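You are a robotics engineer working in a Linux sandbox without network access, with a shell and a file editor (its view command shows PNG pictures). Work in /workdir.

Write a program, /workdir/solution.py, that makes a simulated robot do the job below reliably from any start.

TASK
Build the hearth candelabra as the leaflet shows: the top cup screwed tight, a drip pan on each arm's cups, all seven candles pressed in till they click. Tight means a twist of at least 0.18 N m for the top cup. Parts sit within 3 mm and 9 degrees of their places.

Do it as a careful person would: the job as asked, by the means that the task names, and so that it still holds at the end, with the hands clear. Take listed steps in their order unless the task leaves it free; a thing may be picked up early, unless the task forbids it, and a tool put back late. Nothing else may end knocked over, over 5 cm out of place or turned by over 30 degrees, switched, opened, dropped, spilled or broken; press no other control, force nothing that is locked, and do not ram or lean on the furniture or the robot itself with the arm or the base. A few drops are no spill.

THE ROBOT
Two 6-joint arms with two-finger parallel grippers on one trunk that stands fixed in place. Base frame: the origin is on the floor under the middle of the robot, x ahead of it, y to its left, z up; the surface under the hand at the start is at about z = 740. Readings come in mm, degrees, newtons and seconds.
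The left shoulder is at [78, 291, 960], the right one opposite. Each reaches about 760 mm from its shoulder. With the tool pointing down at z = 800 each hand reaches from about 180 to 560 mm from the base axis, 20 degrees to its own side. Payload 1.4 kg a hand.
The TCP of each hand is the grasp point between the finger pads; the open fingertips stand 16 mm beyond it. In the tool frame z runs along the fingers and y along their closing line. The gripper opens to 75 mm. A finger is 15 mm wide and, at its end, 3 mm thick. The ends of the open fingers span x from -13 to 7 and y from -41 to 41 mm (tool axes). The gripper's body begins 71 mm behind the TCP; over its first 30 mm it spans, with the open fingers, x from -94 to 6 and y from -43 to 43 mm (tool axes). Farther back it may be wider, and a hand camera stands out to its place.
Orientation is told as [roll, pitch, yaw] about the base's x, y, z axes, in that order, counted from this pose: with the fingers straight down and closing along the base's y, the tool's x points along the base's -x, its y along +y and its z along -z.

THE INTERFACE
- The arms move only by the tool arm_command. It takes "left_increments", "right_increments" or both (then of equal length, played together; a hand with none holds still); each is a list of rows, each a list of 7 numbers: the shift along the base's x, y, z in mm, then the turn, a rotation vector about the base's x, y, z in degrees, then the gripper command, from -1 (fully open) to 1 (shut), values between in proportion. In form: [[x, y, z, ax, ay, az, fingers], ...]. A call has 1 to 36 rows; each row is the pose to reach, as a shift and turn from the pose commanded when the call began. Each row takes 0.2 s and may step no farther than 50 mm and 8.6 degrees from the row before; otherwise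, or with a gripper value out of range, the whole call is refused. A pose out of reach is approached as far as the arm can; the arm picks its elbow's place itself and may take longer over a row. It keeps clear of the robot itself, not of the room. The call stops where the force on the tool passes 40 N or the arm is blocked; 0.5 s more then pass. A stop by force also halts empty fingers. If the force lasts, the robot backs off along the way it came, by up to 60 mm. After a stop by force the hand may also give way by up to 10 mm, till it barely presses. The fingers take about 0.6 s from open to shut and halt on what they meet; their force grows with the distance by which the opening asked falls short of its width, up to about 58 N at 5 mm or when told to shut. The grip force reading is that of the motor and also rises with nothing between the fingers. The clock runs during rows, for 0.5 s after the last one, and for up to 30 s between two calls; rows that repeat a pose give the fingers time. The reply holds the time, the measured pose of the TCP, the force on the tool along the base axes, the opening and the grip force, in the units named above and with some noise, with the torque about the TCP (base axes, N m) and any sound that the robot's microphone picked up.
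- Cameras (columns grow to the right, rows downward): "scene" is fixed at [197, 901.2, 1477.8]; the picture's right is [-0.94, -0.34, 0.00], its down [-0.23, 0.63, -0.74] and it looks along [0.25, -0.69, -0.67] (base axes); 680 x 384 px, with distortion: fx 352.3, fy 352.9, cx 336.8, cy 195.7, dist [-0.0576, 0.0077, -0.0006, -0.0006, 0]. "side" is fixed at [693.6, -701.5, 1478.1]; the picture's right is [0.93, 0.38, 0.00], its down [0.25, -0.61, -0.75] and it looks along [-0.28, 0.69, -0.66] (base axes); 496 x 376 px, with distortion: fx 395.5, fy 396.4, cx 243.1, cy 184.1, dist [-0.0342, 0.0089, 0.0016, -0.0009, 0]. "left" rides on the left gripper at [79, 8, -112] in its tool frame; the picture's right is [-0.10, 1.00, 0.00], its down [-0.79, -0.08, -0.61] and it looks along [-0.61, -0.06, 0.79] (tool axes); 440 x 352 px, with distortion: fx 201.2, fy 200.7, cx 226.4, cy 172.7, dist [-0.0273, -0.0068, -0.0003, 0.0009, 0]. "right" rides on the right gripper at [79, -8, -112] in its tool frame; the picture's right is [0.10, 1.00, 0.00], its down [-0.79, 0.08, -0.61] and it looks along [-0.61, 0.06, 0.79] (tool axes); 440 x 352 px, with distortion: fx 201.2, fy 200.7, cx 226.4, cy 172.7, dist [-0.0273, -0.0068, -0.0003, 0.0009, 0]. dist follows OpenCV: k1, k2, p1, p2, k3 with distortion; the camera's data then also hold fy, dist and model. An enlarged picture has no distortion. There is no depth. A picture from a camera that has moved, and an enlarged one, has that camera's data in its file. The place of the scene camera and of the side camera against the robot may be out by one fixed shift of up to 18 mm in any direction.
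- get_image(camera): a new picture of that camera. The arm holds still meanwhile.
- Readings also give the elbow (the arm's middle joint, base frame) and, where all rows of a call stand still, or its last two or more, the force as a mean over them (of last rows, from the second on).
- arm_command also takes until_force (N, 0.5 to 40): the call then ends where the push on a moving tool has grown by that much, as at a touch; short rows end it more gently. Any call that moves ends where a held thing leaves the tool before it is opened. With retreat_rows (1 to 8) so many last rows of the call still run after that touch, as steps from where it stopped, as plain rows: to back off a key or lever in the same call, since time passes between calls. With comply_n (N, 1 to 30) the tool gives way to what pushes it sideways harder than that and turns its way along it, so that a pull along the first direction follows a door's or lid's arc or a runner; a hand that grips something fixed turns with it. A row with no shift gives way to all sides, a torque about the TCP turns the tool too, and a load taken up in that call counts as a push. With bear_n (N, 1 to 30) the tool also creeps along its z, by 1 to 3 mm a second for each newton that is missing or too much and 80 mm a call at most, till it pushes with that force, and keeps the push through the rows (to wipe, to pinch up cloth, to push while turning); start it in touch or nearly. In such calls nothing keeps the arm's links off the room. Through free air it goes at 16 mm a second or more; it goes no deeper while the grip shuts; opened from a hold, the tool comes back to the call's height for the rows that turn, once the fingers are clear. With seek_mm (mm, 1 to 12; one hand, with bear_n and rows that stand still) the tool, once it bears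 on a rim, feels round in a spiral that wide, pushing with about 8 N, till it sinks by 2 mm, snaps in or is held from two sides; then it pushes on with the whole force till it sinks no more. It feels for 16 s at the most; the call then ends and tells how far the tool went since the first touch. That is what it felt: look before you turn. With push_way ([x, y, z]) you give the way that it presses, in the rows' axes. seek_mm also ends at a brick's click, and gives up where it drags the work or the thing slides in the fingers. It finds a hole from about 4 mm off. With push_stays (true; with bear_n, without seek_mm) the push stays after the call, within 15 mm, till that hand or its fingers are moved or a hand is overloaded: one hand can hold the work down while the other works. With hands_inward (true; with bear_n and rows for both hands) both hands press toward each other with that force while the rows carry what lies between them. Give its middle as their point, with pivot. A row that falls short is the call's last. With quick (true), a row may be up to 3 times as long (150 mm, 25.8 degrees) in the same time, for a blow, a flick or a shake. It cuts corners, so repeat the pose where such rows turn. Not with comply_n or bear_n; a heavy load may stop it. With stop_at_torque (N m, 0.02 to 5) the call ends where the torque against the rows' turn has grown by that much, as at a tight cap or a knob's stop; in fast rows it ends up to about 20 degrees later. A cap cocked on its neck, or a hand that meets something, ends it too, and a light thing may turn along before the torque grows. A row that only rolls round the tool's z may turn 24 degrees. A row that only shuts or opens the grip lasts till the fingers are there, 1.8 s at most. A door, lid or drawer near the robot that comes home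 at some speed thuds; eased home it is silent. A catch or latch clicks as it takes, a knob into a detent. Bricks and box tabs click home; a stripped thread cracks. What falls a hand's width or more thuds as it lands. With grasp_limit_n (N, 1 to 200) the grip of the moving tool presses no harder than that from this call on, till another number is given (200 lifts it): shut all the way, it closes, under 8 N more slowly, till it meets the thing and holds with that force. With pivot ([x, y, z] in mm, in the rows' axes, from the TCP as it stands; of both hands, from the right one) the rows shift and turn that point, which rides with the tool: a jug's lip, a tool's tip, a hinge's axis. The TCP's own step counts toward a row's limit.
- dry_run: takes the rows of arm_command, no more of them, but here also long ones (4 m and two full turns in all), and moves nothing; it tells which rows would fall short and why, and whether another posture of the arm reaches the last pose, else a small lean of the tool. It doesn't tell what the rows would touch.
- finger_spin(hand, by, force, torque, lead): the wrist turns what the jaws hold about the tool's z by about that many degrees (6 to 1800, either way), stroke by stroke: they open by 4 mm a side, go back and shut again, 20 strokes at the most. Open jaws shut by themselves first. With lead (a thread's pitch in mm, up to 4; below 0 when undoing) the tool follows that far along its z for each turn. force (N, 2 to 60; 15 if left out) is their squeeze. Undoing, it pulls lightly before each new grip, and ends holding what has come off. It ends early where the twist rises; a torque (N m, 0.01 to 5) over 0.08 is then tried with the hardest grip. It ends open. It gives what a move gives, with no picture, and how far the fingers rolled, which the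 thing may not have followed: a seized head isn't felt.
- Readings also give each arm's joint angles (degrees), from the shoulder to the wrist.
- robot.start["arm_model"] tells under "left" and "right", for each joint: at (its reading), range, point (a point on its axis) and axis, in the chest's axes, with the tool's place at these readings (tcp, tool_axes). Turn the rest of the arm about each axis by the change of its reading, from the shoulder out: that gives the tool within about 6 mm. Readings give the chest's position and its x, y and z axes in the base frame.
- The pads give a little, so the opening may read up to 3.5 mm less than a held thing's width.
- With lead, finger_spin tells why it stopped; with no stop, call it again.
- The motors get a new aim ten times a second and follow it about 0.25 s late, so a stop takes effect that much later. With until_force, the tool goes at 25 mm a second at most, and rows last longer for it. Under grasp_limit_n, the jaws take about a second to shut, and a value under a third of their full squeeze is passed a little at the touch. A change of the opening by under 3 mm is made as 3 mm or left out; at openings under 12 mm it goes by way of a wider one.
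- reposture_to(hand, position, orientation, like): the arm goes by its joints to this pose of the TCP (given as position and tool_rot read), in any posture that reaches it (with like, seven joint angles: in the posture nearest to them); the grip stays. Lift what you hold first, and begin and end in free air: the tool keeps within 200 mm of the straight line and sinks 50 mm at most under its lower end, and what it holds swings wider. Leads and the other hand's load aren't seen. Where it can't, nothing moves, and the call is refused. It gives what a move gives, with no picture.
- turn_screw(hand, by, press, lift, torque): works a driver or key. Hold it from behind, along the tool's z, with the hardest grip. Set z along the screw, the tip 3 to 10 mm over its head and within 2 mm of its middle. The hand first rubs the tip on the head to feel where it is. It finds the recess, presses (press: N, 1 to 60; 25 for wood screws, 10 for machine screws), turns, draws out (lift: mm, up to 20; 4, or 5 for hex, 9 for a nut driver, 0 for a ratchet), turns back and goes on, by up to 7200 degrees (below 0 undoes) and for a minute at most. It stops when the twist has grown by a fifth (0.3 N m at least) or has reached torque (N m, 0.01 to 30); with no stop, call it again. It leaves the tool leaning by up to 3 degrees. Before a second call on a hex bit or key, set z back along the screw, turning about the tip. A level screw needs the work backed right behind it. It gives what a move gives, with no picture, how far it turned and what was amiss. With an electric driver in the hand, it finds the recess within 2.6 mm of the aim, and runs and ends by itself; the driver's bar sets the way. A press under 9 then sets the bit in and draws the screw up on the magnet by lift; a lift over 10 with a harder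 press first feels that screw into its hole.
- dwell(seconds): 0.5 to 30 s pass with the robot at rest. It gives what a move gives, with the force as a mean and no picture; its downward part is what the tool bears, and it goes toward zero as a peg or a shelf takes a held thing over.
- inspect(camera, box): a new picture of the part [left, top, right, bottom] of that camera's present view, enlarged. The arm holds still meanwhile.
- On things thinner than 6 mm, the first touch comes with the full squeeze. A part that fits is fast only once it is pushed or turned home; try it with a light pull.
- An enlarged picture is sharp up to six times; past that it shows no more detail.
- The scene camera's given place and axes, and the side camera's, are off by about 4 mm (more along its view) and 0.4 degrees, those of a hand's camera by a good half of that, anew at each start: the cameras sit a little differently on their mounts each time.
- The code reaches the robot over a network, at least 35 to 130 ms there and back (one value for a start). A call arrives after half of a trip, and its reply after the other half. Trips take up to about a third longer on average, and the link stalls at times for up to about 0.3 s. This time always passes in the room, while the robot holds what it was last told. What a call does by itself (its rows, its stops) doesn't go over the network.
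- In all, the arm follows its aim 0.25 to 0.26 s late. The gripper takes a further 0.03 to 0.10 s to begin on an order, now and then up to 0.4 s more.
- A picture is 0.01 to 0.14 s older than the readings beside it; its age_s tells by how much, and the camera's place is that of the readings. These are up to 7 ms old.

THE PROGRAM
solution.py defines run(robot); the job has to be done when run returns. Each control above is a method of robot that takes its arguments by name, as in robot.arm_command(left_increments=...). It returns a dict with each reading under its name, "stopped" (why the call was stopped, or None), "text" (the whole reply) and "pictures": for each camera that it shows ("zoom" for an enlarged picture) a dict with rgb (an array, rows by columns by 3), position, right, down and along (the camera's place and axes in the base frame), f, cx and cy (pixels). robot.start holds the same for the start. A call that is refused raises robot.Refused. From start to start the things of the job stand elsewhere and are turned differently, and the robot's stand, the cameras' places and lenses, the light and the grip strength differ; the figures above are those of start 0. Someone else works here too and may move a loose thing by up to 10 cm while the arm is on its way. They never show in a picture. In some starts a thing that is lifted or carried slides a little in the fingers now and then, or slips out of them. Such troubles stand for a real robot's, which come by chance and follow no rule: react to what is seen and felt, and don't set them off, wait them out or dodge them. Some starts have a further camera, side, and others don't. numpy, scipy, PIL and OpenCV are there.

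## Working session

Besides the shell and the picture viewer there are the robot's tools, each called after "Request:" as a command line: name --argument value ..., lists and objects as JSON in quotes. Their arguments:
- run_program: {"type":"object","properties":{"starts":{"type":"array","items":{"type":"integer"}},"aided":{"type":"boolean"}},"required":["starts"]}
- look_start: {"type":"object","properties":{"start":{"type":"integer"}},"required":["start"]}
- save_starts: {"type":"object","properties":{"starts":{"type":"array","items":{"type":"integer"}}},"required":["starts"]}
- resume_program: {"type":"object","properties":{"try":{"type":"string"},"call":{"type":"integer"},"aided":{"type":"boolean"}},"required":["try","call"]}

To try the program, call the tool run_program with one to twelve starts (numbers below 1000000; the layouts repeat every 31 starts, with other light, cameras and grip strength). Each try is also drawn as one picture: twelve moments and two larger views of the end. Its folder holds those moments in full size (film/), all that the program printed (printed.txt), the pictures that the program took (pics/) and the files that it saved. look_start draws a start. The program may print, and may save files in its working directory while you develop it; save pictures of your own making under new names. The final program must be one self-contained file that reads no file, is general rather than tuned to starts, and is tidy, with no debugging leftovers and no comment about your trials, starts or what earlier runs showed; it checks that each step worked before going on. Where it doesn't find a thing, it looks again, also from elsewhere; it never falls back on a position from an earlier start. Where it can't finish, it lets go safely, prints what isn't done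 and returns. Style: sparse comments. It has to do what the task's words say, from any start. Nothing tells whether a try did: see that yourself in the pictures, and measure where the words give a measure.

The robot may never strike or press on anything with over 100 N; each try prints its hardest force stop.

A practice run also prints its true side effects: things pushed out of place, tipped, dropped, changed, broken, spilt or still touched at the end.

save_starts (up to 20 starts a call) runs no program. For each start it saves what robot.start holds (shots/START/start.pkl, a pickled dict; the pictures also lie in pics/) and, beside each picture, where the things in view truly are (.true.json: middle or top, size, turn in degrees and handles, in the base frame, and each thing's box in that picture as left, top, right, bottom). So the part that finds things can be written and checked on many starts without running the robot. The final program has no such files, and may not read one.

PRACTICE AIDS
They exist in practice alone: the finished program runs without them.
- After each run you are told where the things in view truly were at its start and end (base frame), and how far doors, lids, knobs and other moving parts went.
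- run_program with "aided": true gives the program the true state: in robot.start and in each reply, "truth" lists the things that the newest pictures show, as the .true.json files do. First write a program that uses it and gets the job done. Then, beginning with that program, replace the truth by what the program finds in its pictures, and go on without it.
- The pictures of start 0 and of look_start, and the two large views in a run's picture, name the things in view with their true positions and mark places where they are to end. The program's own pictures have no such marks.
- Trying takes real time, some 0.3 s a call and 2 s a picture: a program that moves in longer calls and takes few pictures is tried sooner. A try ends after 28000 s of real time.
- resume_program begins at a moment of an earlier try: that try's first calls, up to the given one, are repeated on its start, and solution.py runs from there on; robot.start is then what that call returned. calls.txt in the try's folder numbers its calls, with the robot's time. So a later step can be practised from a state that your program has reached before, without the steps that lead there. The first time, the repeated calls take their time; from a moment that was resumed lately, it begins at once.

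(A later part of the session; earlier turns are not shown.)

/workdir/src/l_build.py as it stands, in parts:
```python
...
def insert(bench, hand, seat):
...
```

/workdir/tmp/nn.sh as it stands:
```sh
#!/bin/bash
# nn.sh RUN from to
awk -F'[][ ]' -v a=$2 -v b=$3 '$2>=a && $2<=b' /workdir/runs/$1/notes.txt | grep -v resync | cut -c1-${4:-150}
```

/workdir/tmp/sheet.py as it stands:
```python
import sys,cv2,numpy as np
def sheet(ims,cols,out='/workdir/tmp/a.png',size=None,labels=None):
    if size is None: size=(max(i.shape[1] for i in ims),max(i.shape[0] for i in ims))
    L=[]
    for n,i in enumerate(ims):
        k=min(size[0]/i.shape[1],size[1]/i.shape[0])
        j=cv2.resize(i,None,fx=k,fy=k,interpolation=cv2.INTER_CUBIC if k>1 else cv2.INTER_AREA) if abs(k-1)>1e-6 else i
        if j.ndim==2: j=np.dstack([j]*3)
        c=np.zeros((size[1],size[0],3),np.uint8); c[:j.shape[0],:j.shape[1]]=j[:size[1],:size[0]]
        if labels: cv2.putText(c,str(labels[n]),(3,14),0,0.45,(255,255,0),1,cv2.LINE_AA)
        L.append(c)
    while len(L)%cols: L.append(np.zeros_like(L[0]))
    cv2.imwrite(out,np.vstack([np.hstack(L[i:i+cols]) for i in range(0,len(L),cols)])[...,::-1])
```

Request:
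run_program --starts '[301,302,303,304,305,306,307,308]' --aided true

```text
start 301: the program ran to its end; ended at 2584 s after 1209 calls; force stops 0; side effects: none; picture: runs/033_start301/film.png
truly, at the start (base frame, mm): candelabra foot middle [345.0, 197.0, 827.0], turned -90.0 degrees; brass sleeve middle [520.0, 137.0, 754.0], turned -156.0 degrees; long iron arm middle [446.0, 477.0, 760.0], turned 5.0 degrees; brass sleeve middle [483.0, 25.0, 754.0], turned -163.0 degrees; medium iron arm middle [448.0, 407.0, 760.0], turned 0.0 degrees; brass sleeve middle [338.0, 622.0, 754.0], turned -80.0 degrees; short iron arm middle [546.0, 604.0, 760.0], turned 11.0 degrees; drip pan middle [372.0, 45.0, 745.0], turned 16.0 degrees; drip pan middle [427.0, -298.0, 745.0], turned 40.0 degrees; drip pan middle [385.0, -63.0, 745.0], turned -119.0 degrees; drip pan middle [327.0, -147.0, 745.0], turned -18.0 degrees; drip pan middle [628.0, 56.0, 745.0], turned -165.0 degrees; drip pan middle [336.0, -333.0, 745.0], turned -31.0 degrees; top cup middle [633.0, 354.0, 756.0], turned -41.0 degrees; dinner candle middle [509.0, -36.0, 794.0], turned -93.0 degrees; dinner candle middle [506.0, -88.0, 794.0], turned -93.0 degrees
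truly, at the end (base frame, mm): candelabra foot middle [318.0, 41.0, 827.0], turned -120.0 degrees; brass sleeve middle [317.0, 41.0, 832.0], turned -161.0 degrees; long iron arm middle [317.0, 41.0, 824.0], turned -121.0 degrees; brass sleeve middle [317.0, 41.0, 874.0], turned 100.0 degrees; medium iron arm middle [318.0, 41.0, 866.0], turned -61.0 degrees; brass sleeve middle [317.0, 41.0, 790.0], turned -91.0 degrees; short iron arm middle [317.0, 41.0, 908.0], turned -1.0 degrees; drip pan middle [248.0, -75.0, 825.0], turned 16.0 degrees; drip pan middle [370.0, -50.0, 867.0], turned -7.0 degrees; drip pan middle [242.0, 42.0, 909.0], turned -140.0 degrees; drip pan middle [387.0, 157.0, 825.0], turned 54.0 degrees; drip pan middle [393.0, 39.0, 909.0], turned 179.0 degrees; drip pan middle [266.0, 134.0, 867.0], turned 41.0 degrees; top cup middle [318.0, 41.0, 922.0], turned 76.0 degrees; dinner candle middle [387.0, 157.0, 870.0], turned 180.0 degrees; dinner candle middle [242.0, 43.0, 954.0], turned -51.0 degrees
Stopped: no candle can be brought to its place. Not done: candle in the top cup.
calls 1209 real 2789 cpu 287

start 302: the program ran to its end; ended at 175 s after 114 calls; force stops 0; side effects: cd sleeve0 is still touched; picture: runs/033_start302/film.png
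truly, at the start (base frame, mm): candelabra foot middle [463.0, 99.0, 827.0], turned -91.0 degrees; brass sleeve middle [271.0, 114.0, 754.0], turned 169.0 degrees; long iron arm middle [460.0, 430.0, 760.0], turned 0.0 degrees; brass sleeve middle [628.0, 178.0, 754.0], turned 87.0 degrees; medium iron arm middle [557.0, 364.0, 760.0], turned 179.0 degrees; brass sleeve middle [545.0, 266.0, 754.0], turned -104.0 degrees; short iron arm middle [401.0, 574.0, 760.0], turned -6.0 degrees; drip pan middle [306.0, -207.0, 745.0], turned 124.0 degrees; drip pan middle [470.0, -18.0, 745.0], turned -87.0 degrees; drip pan middle [366.0, -309.0, 745.0], turned 52.0 degrees; drip pan middle [363.0, -33.0, 745.0], turned -72.0 degrees; drip pan middle [467.0, -202.0, 745.0], turned -122.0 degrees; drip pan middle [561.0, -368.0, 745.0], turned -79.0 degrees; top cup middle [364.0, 313.0, 756.0], turned -110.0 degrees; dinner candle middle [564.0, -97.0, 794.0], turned -97.0 degrees; dinner candle middle [558.0, -149.0, 794.0], turned -97.0 degrees
truly, at the end (base frame, mm): candelabra foot middle [463.0, 99.0, 827.0], turned -91.0 degrees; brass sleeve middle [255.0, -519.0, 988.0], turned 71.0 degrees; long iron arm middle [460.0, 430.0, 760.0], turned 0.0 degrees; brass sleeve middle [628.0, 178.0, 754.0], turned 87.0 degrees; medium iron arm middle [557.0, 364.0, 760.0], turned 179.0 degrees; brass sleeve middle [545.0, 266.0, 754.0], turned -104.0 degrees; short iron arm middle [401.0, 574.0, 760.0], turned -6.0 degrees; drip pan middle [306.0, -207.0, 745.0], turned 124.0 degrees; drip pan middle [470.0, -18.0, 745.0], turned -87.0 degrees; drip pan middle [366.0, -309.0, 745.0], turned 52.0 degrees; drip pan middle [366.0, -32.0, 745.0], turned -73.0 degrees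; drip pan middle [467.0, -202.0, 745.0], turned -122.0 degrees; drip pan middle [561.0, -368.0, 745.0], turned -79.0 degrees; top cup middle [364.0, 313.0, 756.0], turned -110.0 degrees; dinner candle middle [564.0, -97.0, 794.0], turned -97.0 degrees; dinner candle middle [558.0, -149.0, 794.0], turned -97.0 degrees
Stopped: there is no place for the sleeve. Not done: sleeve 1, long arm, sleeve 2, medium arm, sleeve 3, short arm, top cup, drip pan on the long arm, drip pan on the long arm, drip pan on the medium arm, drip pan on the medium arm, drip pan on the short arm, drip pan on the short arm, candle on the long arm, candle on the long arm, candle on the medium arm, candle on the medium arm, candle on the short arm, candle on the short arm, candle in the top cup.
calls 114 real 223 cpu 36

start 303: the program ran to its end; ended at 2303 s after 1192 calls; force stops 0; side effects: none; picture: runs/033_start303/film.png
truly, at the start (base frame, mm): candelabra foot middle [534.0, 208.0, 827.0], turned -77.0 degrees; brass sleeve middle [310.0, 197.0, 754.0], turned -84.0 degrees; long iron arm middle [413.0, 468.0, 760.0], turned 0.0 degrees; brass sleeve middle [337.0, 307.0, 754.0], turned -18.0 degrees; medium iron arm middle [373.0, 361.0, 760.0], turned 1.0 degrees; brass sleeve middle [555.0, 45.0, 754.0], turned -163.0 degrees; short iron arm middle [479.0, 634.0, 760.0], turned -131.0 degrees; drip pan middle [475.0, 46.0, 745.0], turned 56.0 degrees; drip pan middle [362.0, -210.0, 745.0], turned 129.0 degrees; drip pan middle [308.0, -338.0, 745.0], turned -114.0 degrees; drip pan middle [609.0, -43.0, 745.0], turned 173.0 degrees; drip pan middle [378.0, 73.0, 745.0], turned 3.0 degrees; drip pan middle [401.0, -299.0, 745.0], turned -3.0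 degrees; top cup middle [395.0, 141.0, 756.0], turned 1.0 degrees; dinner candle middle [481.0, -63.0, 794.0], turned -91.0 degrees; dinner candle middle [479.0, -115.0, 794.0], turned -91.0 degrees
truly, at the end (base frame, mm): candelabra foot middle [311.0, 22.0, 827.0], turned -119.0 degrees; brass sleeve middle [310.0, 22.0, 790.0], turned -12.0 degrees; long iron arm middle [311.0, 22.0, 824.0], turned -120.0 degrees; brass sleeve middle [311.0, 22.0, 832.0], turned 127.0 degrees; medium iron arm middle [311.0, 22.0, 866.0], turned -60.0 degrees; brass sleeve middle [311.0, 22.0, 874.0], turned 178.0 degrees; short iron arm middle [311.0, 22.0, 908.0], turned -180.0 degrees; drip pan middle [377.0, 139.0, 825.0], turned 87.0 degrees; drip pan middle [258.0, 112.0, 867.0], turned -158.0 degrees; drip pan middle [385.0, 23.0, 909.0], turned -41.0 degrees; drip pan middle [237.0, 21.0, 909.0], turned -170.0 degrees; drip pan middle [243.0, -96.0, 825.0], turned -84.0 degrees; drip pan middle [363.0, -69.0, 867.0], turned -4.0 degrees; top cup middle [311.0, 22.0, 922.0], turned 161.0 degrees; dinner candle middle [236.0, 22.0, 954.0], turned -96.0 degrees; dinner candle middle [364.0, -69.0, 912.0], turned -59.0 degrees
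The candelabra is built.
calls 1192 real 2383 cpu 139

start 304: the program ran to its end; ended at 2019 s after 1153 calls; force stops 0; side effects: none; picture: runs/033_start304/film.png
truly, at the start (base frame, mm): candelabra foot middle [485.0, 88.0, 827.0], turned 160.0 degrees; brass sleeve middle [357.0, 17.0, 754.0], turned -102.0 degrees; long iron arm middle [426.0, 388.0, 760.0], turned 8.0 degrees; brass sleeve middle [650.0, 77.0, 754.0], turned -42.0 degrees; medium iron arm middle [545.0, 286.0, 760.0], turned 178.0 degrees; brass sleeve middle [666.0, -16.0, 754.0], turned -106.0 degrees; short iron arm middle [374.0, 506.0, 760.0], turned 179.0 degrees; drip pan middle [288.0, 168.0, 745.0], turned 105.0 degrees; drip pan middle [384.0, -76.0, 745.0], turned -151.0 degrees; drip pan middle [298.0, -60.0, 745.0], turned 163.0 degrees; drip pan middle [302.0, -415.0, 745.0], turned 96.0 degrees; drip pan middle [431.0, -297.0, 745.0], turned -130.0 degrees; drip pan middle [390.0, -171.0, 745.0], turned 52.0 degrees; top cup middle [593.0, -107.0, 756.0], turned 88.0 degrees; dinner candle middle [524.0, -196.0, 794.0], turned -68.0 degrees; dinner candle middle [543.0, -244.0, 794.0], turned -68.0 degrees
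truly, at the end (base frame, mm): candelabra foot middle [337.0, 26.0, 827.0], turned 135.0 degrees; brass sleeve middle [337.0, 25.0, 790.0], turned -134.0 degrees; long iron arm middle [337.0, 26.0, 824.0], turned 75.0 degrees; brass sleeve middle [337.0, 26.0, 832.0], turned -62.0 degrees; medium iron arm middle [337.0, 26.0, 866.0], turned 134.0 degrees; brass sleeve middle [337.0, 26.0, 874.0], turned -83.0 degrees; short iron arm middle [337.0, 26.0, 908.0], turned -166.0 degrees; drip pan middle [373.0, 156.0, 825.0], turned 58.0 degrees; drip pan middle [409.0, -49.0, 867.0], turned 159.0 degrees; drip pan middle [262.0, 101.0, 867.0], turned -109.0 degrees; drip pan middle [301.0, -105.0, 825.0], turned 149.0 degrees; drip pan middle [409.0, 44.0, 909.0], turned -80.0 degrees; drip pan middle [264.0, 7.0, 909.0], turned 78.0 degrees; top cup middle [337.0, 26.0, 922.0], turned -19.0 degrees; dinner candle middle [263.0, 101.0, 912.0], turned -10.0 degrees; dinner candle middle [301.0, -104.0, 870.0], turned 39.0 degrees
Stopped: the candle isn't where it was. Not done: candle in the top cup.
calls 1153 real 2197 cpu 110

start 305: the program ran to its end; ended at 2277 s after 1181 calls; force stops 0; side effects: none; picture: runs/033_start305/film.png
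truly, at the start (base frame, mm): candelabra foot middle [638.0, 125.0, 827.0], turned -53.0 degrees; brass sleeve middle [409.0, 33.0, 754.0], turned 64.0 degrees; long iron arm middle [480.0, 433.0, 760.0], turned 0.0 degrees; brass sleeve middle [512.0, 291.0, 754.0], turned -164.0 degrees; medium iron arm middle [505.0, 346.0, 760.0], turned 1.0 degrees; brass sleeve middle [338.0, 216.0, 754.0], turned 89.0 degrees; short iron arm middle [486.0, 568.0, 760.0], turned -12.0 degrees; drip pan middle [622.0, -47.0, 745.0], turned 92.0 degrees; drip pan middle [480.0, -397.0, 745.0], turned -93.0 degrees; drip pan middle [407.0, -206.0, 745.0], turned -10.0 degrees; drip pan middle [456.0, 177.0, 745.0], turned -3.0 degrees; drip pan middle [355.0, 145.0, 745.0], turned -150.0 degrees; drip pan middle [576.0, -341.0, 745.0], turned -39.0 degrees; top cup middle [717.0, 327.0, 756.0], turned -156.0 degrees; dinner candle middle [485.0, -36.0, 794.0], turned -88.0 degrees; dinner candle middle [487.0, -88.0, 794.0], turned -88.0 degrees
truly, at the end (base frame, mm): candelabra foot middle [388.0, 160.0, 827.0], turned -61.0 degrees; brass sleeve middle [388.0, 159.0, 790.0], turned 59.0 degrees; long iron arm middle [388.0, 160.0, 824.0], turned -1.0 degrees; brass sleeve middle [388.0, 160.0, 832.0], turned 9.0 degrees; medium iron arm middle [388.0, 160.0, 866.0], turned 58.0 degrees; brass sleeve middle [388.0, 160.0, 874.0], turned 72.0 degrees; short iron arm middle [388.0, 160.0, 908.0], turned -62.0 degrees; drip pan middle [444.0, 249.0, 867.0], turned 115.0 degrees; drip pan middle [353.0, 226.0, 909.0], turned 10.0 degrees; drip pan middle [524.0, 157.0, 825.0], turned 98.0 degrees; drip pan middle [333.0, 71.0, 867.0], turned -78.0 degrees; drip pan middle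 [252.0, 163.0, 825.0], turned -178.0 degrees; drip pan middle [425.0, 94.0, 909.0], turned 33.0 degrees; top cup middle [388.0, 160.0, 922.0], turned -7.0 degrees; dinner candle middle [523.0, 157.0, 870.0], turned -85.0 degrees; dinner candle middle [333.0, 71.0, 912.0], turned -62.0 degrees
Stopped: the candle isn't where it was. Not done: candle on the short arm, candle in the top cup.
calls 1181 real 2324 cpu 112

start 306: the program ran to its end; ended at 2187 s after 1176 calls; force stops 0; side effects: none; picture: runs/033_start306/film.png
truly, at the start (base frame, mm): candelabra foot middle [497.0, 97.0, 827.0], turned 84.0 degrees; brass sleeve middle [338.0, 131.0, 754.0], turned 86.0 degrees; long iron arm middle [471.0, 381.0, 760.0], turned 8.0 degrees; brass sleeve middle [618.0, -94.0, 754.0], turned -43.0 degrees; medium iron arm middle [564.0, 233.0, 760.0], turned -7.0 degrees; brass sleeve middle [640.0, 29.0, 754.0], turned -100.0 degrees; short iron arm middle [383.0, 532.0, 760.0], turned 134.0 degrees; drip pan middle [343.0, 18.0, 745.0], turned -36.0 degrees; drip pan middle [408.0, -459.0, 745.0], turned 136.0 degrees; drip pan middle [564.0, -443.0, 745.0], turned 7.0 degrees; drip pan middle [460.0, -289.0, 745.0], turned -104.0 degrees; drip pan middle [345.0, -177.0, 745.0], turned 16.0 degrees; drip pan middle [492.0, -59.0, 745.0], turned 161.0 degrees; top cup middle [678.0, 134.0, 756.0], turned -91.0 degrees; dinner candle middle [541.0, -161.0, 794.0], turned -94.0 degrees; dinner candle middle [538.0, -213.0, 794.0], turned -94.0 degrees
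truly, at the end (base frame, mm): candelabra foot middle [331.0, 41.0, 827.0], turned 75.0 degrees; brass sleeve middle [332.0, 41.0, 874.0], turned 26.0 degrees; long iron arm middle [331.0, 41.0, 824.0], turned 75.0 degrees; brass sleeve middle [331.0, 41.0, 832.0], turned 5.0 degrees; medium iron arm middle [331.0, 41.0, 866.0], turned -46.0 degrees; brass sleeve middle [331.0, 42.0, 790.0], turned -101.0 degrees; short iron arm middle [331.0, 41.0, 908.0], turned -167.0 degrees; drip pan middle [258.0, 117.0, 867.0], turned 107.0 degrees; drip pan middle [367.0, 172.0, 825.0], turned -148.0 degrees; drip pan middle [258.0, 26.0, 909.0], turned -75.0 degrees; drip pan middle [405.0, 59.0, 909.0], turned -55.0 degrees; drip pan middle [297.0, -89.0, 825.0], turned 19.0 degrees; drip pan middle [405.0, -33.0, 867.0], turned -135.0 degrees; top cup middle [331.0, 41.0, 922.0], turned 32.0 degrees; dinner candle middle [258.0, 25.0, 954.0], turned -47.0 degrees; dinner candle middle [404.0, -34.0, 912.0], turned -69.0 degrees
Stopped: no candle can be brought to its place. Not done: candle in the top cup.
calls 1176 real 2374 cpu 158

start 307: the program ran to its end; ended at 4190 s after 2787 calls; force stops 0; side effects: none; picture: runs/033_start307/film.png
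truly, at the start (base frame, mm): candelabra foot middle [474.0, 250.0, 827.0], turned 101.0 degrees; brass sleeve middle [282.0, 337.0, 754.0], turned -7.0 degrees; long iron arm middle [589.0, 482.0, 760.0], turned 1.0 degrees; brass sleeve middle [270.0, 182.0, 754.0], turned 169.0 degrees; medium iron arm middle [466.0, 676.0, 760.0], turned -1.0 degrees; brass sleeve middle [351.0, 327.0, 754.0], turned 178.0 degrees; short iron arm middle [329.0, 559.0, 760.0], turned -7.0 degrees; drip pan middle [543.0, -201.0, 745.0], turned -24.0 degrees; drip pan middle [421.0, -153.0, 745.0], turned 9.0 degrees; drip pan middle [400.0, -356.0, 745.0], turned -10.0 degrees; drip pan middle [342.0, 188.0, 745.0], turned -109.0 degrees; drip pan middle [277.0, 94.0, 745.0], turned 153.0 degrees; drip pan middle [341.0, -19.0, 745.0], turned -52.0 degrees; top cup middle [424.0, 113.0, 756.0], turned 0.0 degrees; dinner candle middle [500.0, 62.0, 794.0], turned -94.0 degrees; dinner candle middle [496.0, 10.0, 794.0], turned -94.0 degrees
truly, at the end (base frame, mm): candelabra foot middle [322.0, 160.0, 827.0], turned 60.0 degrees; brass sleeve middle [322.0, 160.0, 832.0], turned -138.0 degrees; long iron arm middle [322.0, 160.0, 824.0], turned 59.0 degrees; brass sleeve middle [323.0, 159.0, 874.0], turned 133.0 degrees; medium iron arm middle [322.0, 160.0, 866.0], turned -61.0 degrees; brass sleeve middle [322.0, 160.0, 790.0], turned 72.0 degrees; short iron arm middle [323.0, 160.0, 908.0], turned -1.0 degrees; drip pan middle [247.0, 160.0, 909.0], turned 25.0 degrees; drip pan middle [270.0, 251.0, 867.0], turned 112.0 degrees; drip pan middle [398.0, 158.0, 909.0], turned 75.0 degrees; drip pan middle [253.0, 44.0, 825.0], turned -145.0 degrees; drip pan middle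 [373.0, 67.0, 867.0], turned 146.0 degrees; drip pan middle [391.0, 276.0, 825.0], turned 13.0 degrees; top cup middle [322.0, 160.0, 922.0], turned 43.0 degrees; dinner candle middle [392.0, 275.0, 870.0], turned -87.0 degrees; dinner candle middle [375.0, -4.0, 750.0], turned 51.0 degrees
Stopped: no candle can be brought to its place. Not done: candle on the short arm, candle on the short arm, candle in the top cup.
calls 2787 real 4134 cpu 592

start 308: the program ran to its end; ended at 2195 s after 1083 calls; force stops 0; side effects: none; picture: runs/033_start308/film.png
truly, at the start (base frame, mm): candelabra foot middle [459.0, -1.0, 827.0], turned 92.0 degrees; brass sleeve middle [601.0, 125.0, 754.0], turned -87.0 degrees; long iron arm middle [397.0, 323.0, 760.0], turned 176.0 degrees; brass sleeve middle [588.0, 247.0, 754.0], turned 50.0 degrees; medium iron arm middle [399.0, 209.0, 760.0], turned -3.0 degrees; brass sleeve middle [335.0, -41.0, 754.0], turned 78.0 degrees; short iron arm middle [354.0, 461.0, 760.0], turned -104.0 degrees; drip pan middle [334.0, -285.0, 745.0], turned 31.0 degrees; drip pan middle [322.0, -455.0, 745.0], turned 50.0 degrees; drip pan middle [555.0, -452.0, 745.0], turned -132.0 degrees; drip pan middle [323.0, -121.0, 745.0], turned -24.0 degrees; drip pan middle [428.0, -128.0, 745.0], turned 26.0 degrees; drip pan middle [686.0, -247.0, 745.0], turned -115.0 degrees; top cup middle [343.0, 19.0, 756.0], turned 63.0 degrees; dinner candle middle [474.0, -210.0, 794.0], turned -90.0 degrees; dinner candle middle [474.0, -262.0, 794.0], turned -90.0 degrees
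truly, at the end (base frame, mm): candelabra foot middle [320.0, 18.0, 827.0], turned 120.0 degrees; brass sleeve middle [320.0, 18.0, 832.0], turned -137.0 degrees; long iron arm middle [320.0, 18.0, 824.0], turned 60.0 degrees; brass sleeve middle [320.0, 18.0, 874.0], turned -60.0 degrees; medium iron arm middle [320.0, 18.0, 866.0], turned -61.0 degrees; brass sleeve middle [320.0, 18.0, 790.0], turned -16.0 degrees; short iron arm middle [320.0, 18.0, 908.0], turned 179.0 degrees; drip pan middle [268.0, 110.0, 867.0], turned 47.0 degrees; drip pan middle [251.0, -98.0, 825.0], turned 97.0 degrees; drip pan middle [388.0, 135.0, 825.0], turned -98.0 degrees; drip pan middle [246.0, 20.0, 909.0], turned -145.0 degrees; drip pan middle [371.0, -73.0, 867.0], turned 2.0 degrees; drip pan middle [395.0, 16.0, 909.0], turned -130.0 degrees; top cup middle [320.0, 18.0, 922.0], turned 123.0 degrees; dinner candle middle [252.0, -98.0, 870.0], turned -121.0 degrees; dinner candle middle [371.0, -73.0, 912.0], turned -61.0 degrees
The candelabra is built.
calls 1083 real 2384 cpu 124
```

```bash
cd /workdir; for d in runs/033_*; do echo "== $d"; grep -hE "INJECTED|TROUBLE|REFIT" $d/notes.txt | grep -v "slipped out" | cut -c1-170 | awk '{k=$0; sub(/^\[[^]]*\]/,"",k); if(k!=p) print; p=k}' | head -24; done
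```

```text
== runs/033_start301
[98 145s] INJECTED drip pan [378. -77. 823.] -> [([371.0, -75.0, 745.0], -138.0, 0)] []
[188 355s] TROUBLE the sleeve isn't in the fingers
[194 364s] TROUBLE the sleeve isn't where it was
[254 487s] INJECTED long arm [470. 236. 907.] -> [([477.0, 239.0, 760.0], -47.0, 0)] []
[335 639s] INJECTED sleeve [518. 134. 781.] -> [([499.0, 141.0, 754.0], -146.0, 0)] []
[355 676s] INJECTED sleeve [502. 140. 787.] -> [([495.0, 139.0, 754.0], -148.0, 0)] []
[667 1370s] TROUBLE the drip pan isn't in the fingers
[732 1505s] INJECTED drip pan [ 432. -303.  785.] -> [([428.0, -299.0, 745.0], 40.0, 0)] []
[837 1718s] TROUBLE something is in the hand's way
[853 1750s] INJECTED drip pan [631.  52. 779.] -> [([630.0, 54.0, 745.0], -166.0, 0)] []
[910 1871s] INJECTED candle [503.   7. 869.] -> [([497.0, 8.0, 788.0], -83.0, 0)] []
[930 1902s] INJECTED candle [489.  18. 924.] -> [([482.0, 24.0, 788.0], -96.0, 0)] []
[1113 2267s] INJECTED candle [556. -93. 821.] -> [([387.0, 157.0, 870.0], 179.0, 0)] []
[1165 2342s] TROUBLE the candle has moved
[1186 2395s] INJECTED candle [ 552.  -35. 1041.] -> [([387.0, 157.0, 870.0], 180.0, 0)] []
[1192 2403s] TROUBLE no candle can be brought to its place
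== runs/033_start302
[81 109s] INJECTED drip pan [360. -37. 781.] -> [([366.0, -32.0, 745.0], -73.0, 0)] []
[97 148s] TROUBLE the sleeve can't be put down as it is held
[99 151s] TROUBLE there is no place for the sleeve
== runs/033_start303
[111 182s] INJECTED top cup [382. 170. 791.] -> [([389.0, 157.0, 755.0], -61.0, 90)] []
[145 230s] TROUBLE the top cup isn't in the fingers
[275 532s] TROUBLE something is in the hand's way
[300 585s] INJECTED sleeve [335. 310. 784.] -> [([338.0, 308.0, 754.0], -18.0, 0)] []
[309 598s] TROUBLE something is in the hand's way
[352 690s] TROUBLE the medium arm isn't where it was
[590 1194s] INJECTED drip pan [431.  94. 869.] -> [([435.0, 93.0, 745.0], 64.0, 0)] []
[722 1475s] TROUBLE something is in the hand's way
[757 1547s] TROUBLE the drip pan isn't where it was
[861 1748s] INJECTED candle [ 451. -228.  853.] -> [([479.0, -115.0, 794.0], -91.0, 0)] []
[1039 2089s] INJECTED candle [ 397. -227.  782.] -> [([364.0, -69.0, 912.0], -59.0, 0)] []
[1079 2134s] INJECTED candle [ 400. -225.  792.] -> [([364.0, -69.0, 912.0], -59.0, 0)] []
[1154 2224s] TROUBLE the candle in the top cup doesn't go on
== runs/033_start304
[184 321s] TROUBLE the foot has moved
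[633 1319s] INJECTED drip pan [ 450. -381.  850.] -> [([446.0, -375.0, 745.0], 144.0, 0)] []
[826 1678s] INJECTED candle [ 574. -280.  926.] -> [([301.0, -104.0, 870.0], 39.0, 0)] []
[948 1886s] TROUBLE the candle isn't where it was
== runs/033_start305
[80 92s] TROUBLE the drip pan isn't where it was
[145 240s] TROUBLE the drip pan can't be put down as it is held
[268 511s] INJECTED long arm [471. 283. 885.] -> [([464.0, 259.0, 760.0], -12.0, 0)] []
[311 581s] INJECTED long arm [471. 259. 789.] -> [([465.0, 253.0, 760.0], -14.0, 0)] []
[924 1838s] INJECTED candle [ 473. -145.  847.] -> [([487.0, -88.0, 794.0], -88.0, 0)] []
[1002 1967s] INJECTED candle [542. -34. 813.] -> [([523.0, 157.0, 870.0], -86.0, 0)] []
[1025 2009s] INJECTED candle [500.  92. 990.] -> [([523.0, 157.0, 870.0], -86.0, 0)] []
[1121 2181s] INJECTED candle [ 430.   93. 1018.] -> [([333.0, 71.0, 912.0], -62.0, 0)] []
[1134 2196s] TROUBLE the candle on the short arm isn't home
[1134 2196s] REFIT candle on the short arm [ 75.21  -0.43 -21.68]
[1147 2230s] TROUBLE the candle isn't in the fingers
[1149 2233s] REFIT candle on the short arm [ 75.27  -0.23 -30.2 ]
[1153 2238s] TROUBLE the candle has moved
[1155 2242s] REFIT candle on the short arm [ 75.16  -0.27 -28.5 ]
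[1159 2245s] TROUBLE the candle isn't where it was
[1161 2249s] REFIT candle on the short arm [ 75.16  -0.27 -28.5 ]
[1165 2252s] TROUBLE the candle isn't where it was
[1167 2256s] REFIT candle on the short arm [ 75.16  -0.27 -28.5 ]
[1171 2260s] TROUBLE the candle isn't where it was
[1173 2264s] REFIT candle on the short arm [ 75.16  -0.27 -28.5 ]
[1177 2267s] TROUBLE the candle isn't where it was
== runs/033_start306
[78 100s] TROUBLE the drip pan can't be put down as it is held
[165 285s] INJECTED sleeve [380. 280. 786.] -> [([398.0, 300.0, 753.0], 135.0, 90)] []
[552 1124s] INJECTED drip pan [ 347. -180.  775.] -> [([344.0, -178.0, 745.0], 16.0, 0)] []
[584 1173s] TROUBLE the drip pan isn't where it was
[926 1882s] INJECTED candle [ 593. -167.  825.] -> [([404.0, -34.0, 912.0], -69.0, 0)] []
[1012 1966s] TROUBLE no candle can be brought to its place
[1021 1991s] TROUBLE the candle isn't where it was
[1109 2077s] TROUBLE no candle can be brought to its place
== runs/033_start307
[84 115s] TROUBLE the drip pan isn't in the fingers
[90 127s] TROUBLE the drip pan isn't where it was
[175 291s] INJECTED top cup [390.   7. 817.] -> [([347.0, 34.0, 760.0], 109.0, 0)] []
[427 863s] INJECTED top cup [358.  39. 786.] -> [([345.0, 36.0, 760.0], 110.0, 0)] []
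[650 1328s] INJECTED drip pan [440.  -9. 912.] -> [([394.0, 15.0, 745.0], 19.0, 0)] []
[705 1434s] INJECTED drip pan [358. -65. 979.] -> [([357.0, -84.0, 745.0], 65.0, 0)] []
[816 1662s] TROUBLE a pose is out of reach
[870 1785s] INJECTED candle [501. -91. 816.] -> [([497.0, 10.0, 794.0], -94.0, 0)] []
[987 2011s] INJECTED candle [ 496.   57. 1037.] -> [([439.0, 75.0, 763.0], -121.0, 110)] []
[1030 2072s] INJECTED candle [ 566.   62. 1056.] -> [([375.0, -4.0, 750.0], 51.0, 90)] []
[1142 2254s] INJECTED candle [564. -38. 867.] -> [([375.0, -4.0, 750.0], 51.0, 90)] []
[1359 2513s] TROUBLE no candle can be brought to its place
== runs/033_start308
[138 214s] INJECTED top cup [340.  22. 797.] -> [([365.0, 39.0, 755.0], -22.0, 90)] []
[650 1347s] INJECTED drip pan [ 336. -284.  785.] -> [([336.0, -285.0, 745.0], 31.0, 0)] []
[669 1371s] INJECTED drip pan [ 325. -184.  833.] -> [([324.0, -186.0, 745.0], 36.0, 0)] []
[712 1451s] INJECTED drip pan [ 335. -181.  808.] -> [([329.0, -184.0, 745.0], 36.0, 0)] []
[787 1590s] INJECTED drip pan [ 325. -117.  772.] -> [([321.0, -122.0, 745.0], -24.0, 0)] []
```

```bash
cd /workdir && tmp/nn.sh 033_start302 84 101 | grep -v "match\|seed"; echo; tmp/nn.sh 033_start306 66 84 | grep -v "match\|seed"; echo;  tmp/nn.sh 033_start305 134 150 | grep -v "match\|seed"
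```

```text
[84 111s]   fit sleeve sup 0.89 n 333 d [2.5 0.2 1.7 0.2 0.1 0. ] sd [5.4 4.9 3.9 0.6 0.6 6.9]
[85 111s]   found drip pan True [363.67 -34.26 745.  ]
[85 111s] SITES [(3.8, array([335.,  40.]), 60), (4.1, array([335.,  60.]), 60), (4.2, array([335.,  20.]), 60)]
[85 111s] MOVE sleeve [269.83 112.9  754.  ] to [ 360. -140.  740.] right -0.22 0.00
[87 123s]     travel r [270. 113. 802.] err [ 2.8  1.6  4.7  0.8 -0.8 -0.4] F [-1. -2. -0.]
[88 123s]   fit sleeve sup 0.79 n 404 d [-5.   0.   1.1  0.2  0.4  0. ] sd [3.4 3.1 2.  0.4 0.3 7. ]
[89 124s]     slide r [268. 112. 794.] err [ 0.  -2.9 -1.6 -0.5 -0.2 -0.1] F [ 0. -1. -1.]
[91 132s]     settle r [268. 112. 794.] err [ 2.5  4.5  5.3  1.  -0.5 -0.1] F [0. 0. 0.]
[92 136s]     slide r [268. 112. 762.] err [-3.1 -4.9 -1.8 -1.   0.4  0. ] F [-2. -4.  0.]
[94 144s]     settle r [268. 112. 762.] err [-1.8 -2.9 -5.  -0.7  0.4  0.1] F [-0.  1.  0.]
[95 145s]     fingers r 0 w 23.80
[96 148s]     slide r [266. 110. 797.] err [ 0.  -0.3 -6.1 -0.3  0.2 -0. ] F [ 1.  3. -0.]
[97 148s]   fit sleeve sup 0.80 n 366 d [ 0.4  0.9  0.8 -0.2 -0.1  0. ] sd [1.2 1.9 2.1 2.7 2.  1.5]
[97 148s] TROUBLE the sleeve can't be put down as it is held
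[98 151s]     slide r [266. 109. 831.] err [-1.7 -3.3 -9.6 -1.3  0.7 -0. ] F [-1. -1. -1.]
[99 151s]   fit sleeve sup 0.83 n 409 d [-0.  0. -0.  0.  0. -0.] sd [0.4 0.7 0.8 0.9 0.7 1.6]
[99 151s] TROUBLE there is no place for the sleeve
[100 154s]     slide r [264. 106. 861.] err [ 1.8  3.6  6.7  1.2 -0.6  0. ] F [ 1.  1. -0.]
[101 154s]   fit sleeve sup 0.83 n 412 d [ 0.  0.  0. -0. -0.  0.] sd [0.4 0.7 0.7 0.9 0.7 1.7]
[101 154s] TROUBLE there is no place for the sleeve

[66 73s]     travel r [ 285. -170.  980.] err [ 0.4 -0.4 -0.2  0.  -0.2 -0.6] F [-0. -1. -0.]
[68 73s]   fit medium arm sup 0.80 n 329 d [-0.4 -0.3  0.2 -0.   0.2 -0.1] sd [4.1 3.4 4.6 0.4 0.5 0.5]
[68 73s] SITES [(3.4, array([335.,  40.]), 75), (3.5, array([335.,  40.]), 60), (3.5, array([335.,  20.]), 60)]
[68 73s] MOVE drip pan [342.81  17.65 745.01] to [ 320. -540.  740.] right -0.22 0.00
[70 82s]     travel r [343.  18. 799.] err [ 3.5  0.2  4.4  0.9 -0.6 -0.3] F [-0.  1. -1.]
[71 82s]   fit drip pan sup 0.79 n 810 d [ 1.4  0.1  3.7  0.6 -0.   0. ] sd [ 4.4  3.7  3.1  0.4  0.5 18.7]
[72 84s]     slide r [344.  17. 791.] err [ 2.8  0.7  3.8  0.6 -0.6 -0.5] F [-1. -2.  0.]
[73 88s]     settle r [344.  17. 791.] err [-0.3 -0.1  0.5  0.2 -0.1 -0.1] F [-1. -1. -0.]
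[74 91s]     slide r [344.  17. 759.] err [ 1.6  2.6  4.8  0.5 -0.5 -0.1] F [-2. -2.  0.]
[75 95s]     settle r [344.  17. 759.] err [ 0.4 -0.7 -1.  -0.2  0.1 -0.1] F [0. 1. 0.]
[76 96s]     fingers r 0 w 50.80
[77 100s]     slide r [344.  17. 798.] err [-0.6 -1.5 -4.7 -0.4  0.4 -0. ] F [ 4.  3. -2.]
[78 100s]   fit drip pan sup 0.80 n 947 d [ 0.6  0.8  1.1  0.4  0.2 -0. ] sd [1.3 1.7 2.1 2.5 2.2 1.5]
[78 100s] TROUBLE the drip pan can't be put down as it is held
[79 102s]     slide r [343.  15. 833.] err [-1.2 -0.9 -4.1 -0.5  0.4  0.1] F [ 1.  1. -1.]
[80 102s]   fit drip pan sup 0.82 n 1036 d [-0.  -0.   0.1  0.   0.  -0. ] sd [0.5 0.6 0.8 0.9 0.8 1.6]
[82 106s]     travel r [302. -58. 786.] err [-2.  -1.5 -2.2 -0.3  0.2  0.6] F [-1.  0. -1.]
[83 106s]   fit drip pan sup 0.77 n 1036 d [-0. -0. -0. -0. -0.  0.] sd [0.5 0.5 0.8 0.9 0.9 1.6]
[84 108s]     slide r [302. -58. 775.] err [ 2.   2.7  4.9  0.7 -0.6  0.4] F [-1. -0. -0.]

[134 211s]   fit sleeve sup 0.86 n 240 d [ 0.   0.5 -1.5 -0.   0.3  0. ] sd [12.1 11.5  2.8  0.4  0.5  5. ]
[134 211s] MOVE drip pan [419.15 233.89 745.  ] to [ 360. -460.  740.] right -2.01 1.78
[137 222s]     travel r [417. 229. 799.] err [ 1.5  1.2 11.5  0.7 -0.3 -0.1] F [-2. -4.  0.]
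[138 222s]   fit drip pan sup 0.74 n 890 d [ 0.7  1.7  0.8  0.5 -0.   0. ] sd [ 4.5  4.   2.6  0.4  0.4 17.7]
[139 224s]     slide r [417. 230. 791.] err [ 1.   0.6  6.1  0.6 -0.1 -0.2] F [-1. -2.  0.]
[140 228s]     settle r [417. 230. 791.] err [ 0.2 -0.5  1.2  0.1 -0.1 -0. ] F [1. 2. 0.]
[141 231s]     slide r [417. 230. 759.] err [-0.6 -1.9  1.8 -0.3  0.1 -0.2] F [-2. -4.  1.]
[142 235s]     settle r [417. 230. 759.] err [-0.5 -0.6 -0.6 -0.2  0.1  0. ] F [-1. -3.  0.]
[143 237s]     fingers r 0 w 50.50
[144 240s]     slide r [417. 229. 798.] err [ 0.7  0.7 -7.4 -0.1  0.  -0. ] F [ 1.  4. -1.]
[145 240s]   fit drip pan sup 0.73 n 1017 d [ 0.2  0.5  1.5  0.4 -0.1 -0. ] sd [1.1 1.9 2.  2.7 2.  1.5]
[145 240s] TROUBLE the drip pan can't be put down as it is held
[146 242s]     slide r [417. 230. 831.] err [ 1.8  1.9 -5.5  0.3 -0.1  0. ] F [ 4.  4. -1.]
[147 242s]   fit drip pan sup 0.71 n 1103 d [-0.1 -0.1  0.  -0.   0.  -0. ] sd [0.4 0.7 0.7 0.9 0.7 1.6]
[149 246s]     travel r [379. 179. 788.] err [ 0.3 -3.6 -9.4 -0.7  0.5  0.1] F [-1. -3. -1.]
[150 246s]   fit drip pan sup 0.68 n 1103 d [ 0.1  0.1 -0.1 -0.   0.  -0. ] sd [0.5 0.6 0.7 0.9 0.8 1.6]
```

```bash
cd /workdir && diff tmp/src_029/h_bench.py src/h_bench.py; diff tmp/src_029/g_space.py src/g_space.py; grep -c "can't be put down" runs/02[6-9]*/notes.txt | grep -v ":0"; cat tmp/ld.py
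```

```text
13d12
< FINGER_ROOM = 16.0
39a39,44
> def lacking(hand, poses, opening):
>     """How far tool poses have to be raised for the fingertips to clear the table."""
>     tips = apply(poses, gripper_spheres(hand.side, round(opening))[:12, :3])
>     return np.maximum(TABLE + 2.5 - tips[..., 2].min(-1), 0)
> 
> 
187c192
<     def merits(self, hand, poses, rises, width, space):
---
>     def merits(self, hand, poses, rises, opening, space):
193c198
<             gap = space.clearance(hand.spheres(q[k], width + FINGER_ROOM)).min(1)
---
>             gap = space.clearance(hand.spheres(q[k], opening)).min(1)
200,204c205,209
<         poses = thing.pose @ thing.kind.spins @ grasp.pose
<         tips = apply(poses, gripper_spheres(hand.side, round(grasp.width + FINGER_ROOM))[:12, :3])[..., 2].min(1)
<         lacks = np.maximum(TABLE + 2.5 - tips, 0)
<         rises, skin = hover_over(thing, poses), apply(thing.pose, thing.kind.skin)
<         merits = self.merits(hand, raised(poses, lacks), rises, grasp.width, space)
---
>         opening, skin = grasp.width + grasp.room, apply(thing.pose, thing.kind.skin)
>         poses = thing.pose @ thing.kind.spins @ grasp.skew @ grasp.pose
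>         lacks = lacking(hand, poses, opening)
>         poses, rises = raised(poses, lacks), hover_over(thing, poses)
>         merits = self.merits(hand, poses, rises, opening, space) - thing.failures_with(hand, poses)
206,208c211
<         for tried, R in thing.tries:
<             merits -= (tried is hand) * ((poses[:, :3, :3] * R).sum((1, 2)) > 2.9)
<         return raised(poses, lacks), np.where(lacks < 5, merits, -np.inf)
---
>         return poses, np.where(lacks < 5, merits, -np.inf)
212c215,216
<         merits = self.merits(hand, poses, target.hover - target.places[:, 2, 3], width, space) - target.costs
---
>         rises = target.hover - target.places[:, 2, 3]
>         merits = self.merits(hand, poses, rises, width + FINGER_ROOM, space) - target.costs
230c234
<             merit = merits[k] - grasp.cost
---
>             merit, spin = merits[k] - grasp.cost, thing.kind.spins[k] @ grasp.skew
232c236
<                 merit += self.puts(hand, target, inv(thing.pose @ thing.kind.spins[k]) @ poses[k], grasp.width, there).max()
---
>                 merit += self.puts(hand, target, inv(thing.pose @ spin) @ poses[k], grasp.width, there).max()
234c238
<                 best = Plan(merit, hand, grasp, thing.kind.spins[k], poses[k])
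---
>                 best = Plan(merit, hand, grasp, spin, poses[k])
runs/027_start90/notes.txt:1
runs/028_start66/notes.txt:1
import sys,glob; sys.path.insert(0,'/workdir/tmp')
import fake,lay; g=fake.g; globals().update({k:v for k,v in g.items() if not k.startswith('__')})
def load(run,n=None):
    fs=sorted(glob.glob(f'/workdir/runs/{run}/snap_*.pkl'),key=lambda f:int(f.split('_')[-1][:-4])); f=fs[-1] if n is None else [x for x in fs if int(x.split('_')[-1][:-4])<=n][-1]
    r=fake.R(int(run.split('start')[1])%31); g['REC']=Rec(r); b=g['unsnap'](f); fake.R.bench=b; print(f); return b
```

View /workdir/runs/033_start307/film.png

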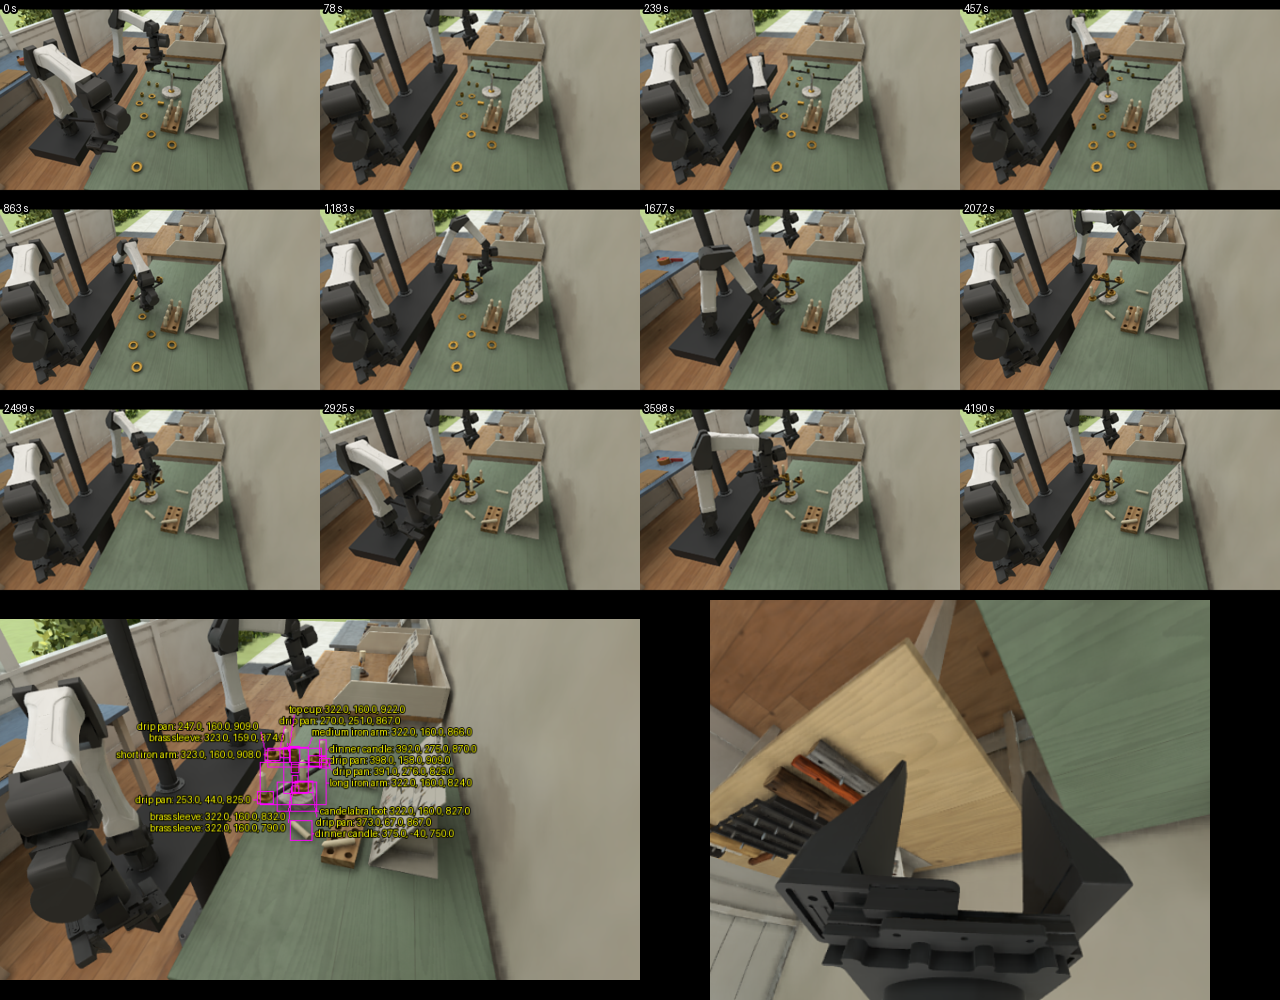

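```bash
cd /workdir && ls runs/033_start301/film; python3 - <<'P'
import cv2,glob,numpy as np,sys
sys.path.insert(0,'tmp')
from sheet import sheet
ims=[];L=[]
for s in (301,304,305,306):
    f=sorted(glob.glob(f'runs/033_start{s}/film/*'))
    f=[x for x in f if x.endswith(('png','jpg'))]
    im=cv2.imread(f[11]); h,w=im.shape[:2]; print(f[11],h,w)
    ims.append(im[int(h*.25):int(h*.85),int(w*.35):int(w*.8),::-1]); L.append(s)
sheet(ims,2,size=(600,450),labels=L)
P
for s in 301 302 303 304 305 306 307 308; do echo $s $(grep -c "held thing left" runs/033_start$s/notes.txt); done
```

```text
00_0s.png
01_72s.png
02_158s.png
03_329s.png
04_606s.png
05_756s.png
06_1158s.png
07_1505s.png
08_1871s.png
09_2112s.png
10_2388s.png
11_2584s.png
runs/033_start301/film/11_2584s.png 400 640
runs/033_start304/film/11_2019s.png 400 640
runs/033_start305/film/11_2277s.png 400 640
runs/033_start306/film/11_2187s.png 400 640
301 0
302 0
303 0
304 0
305 1
306 0
307 0
308 2
```

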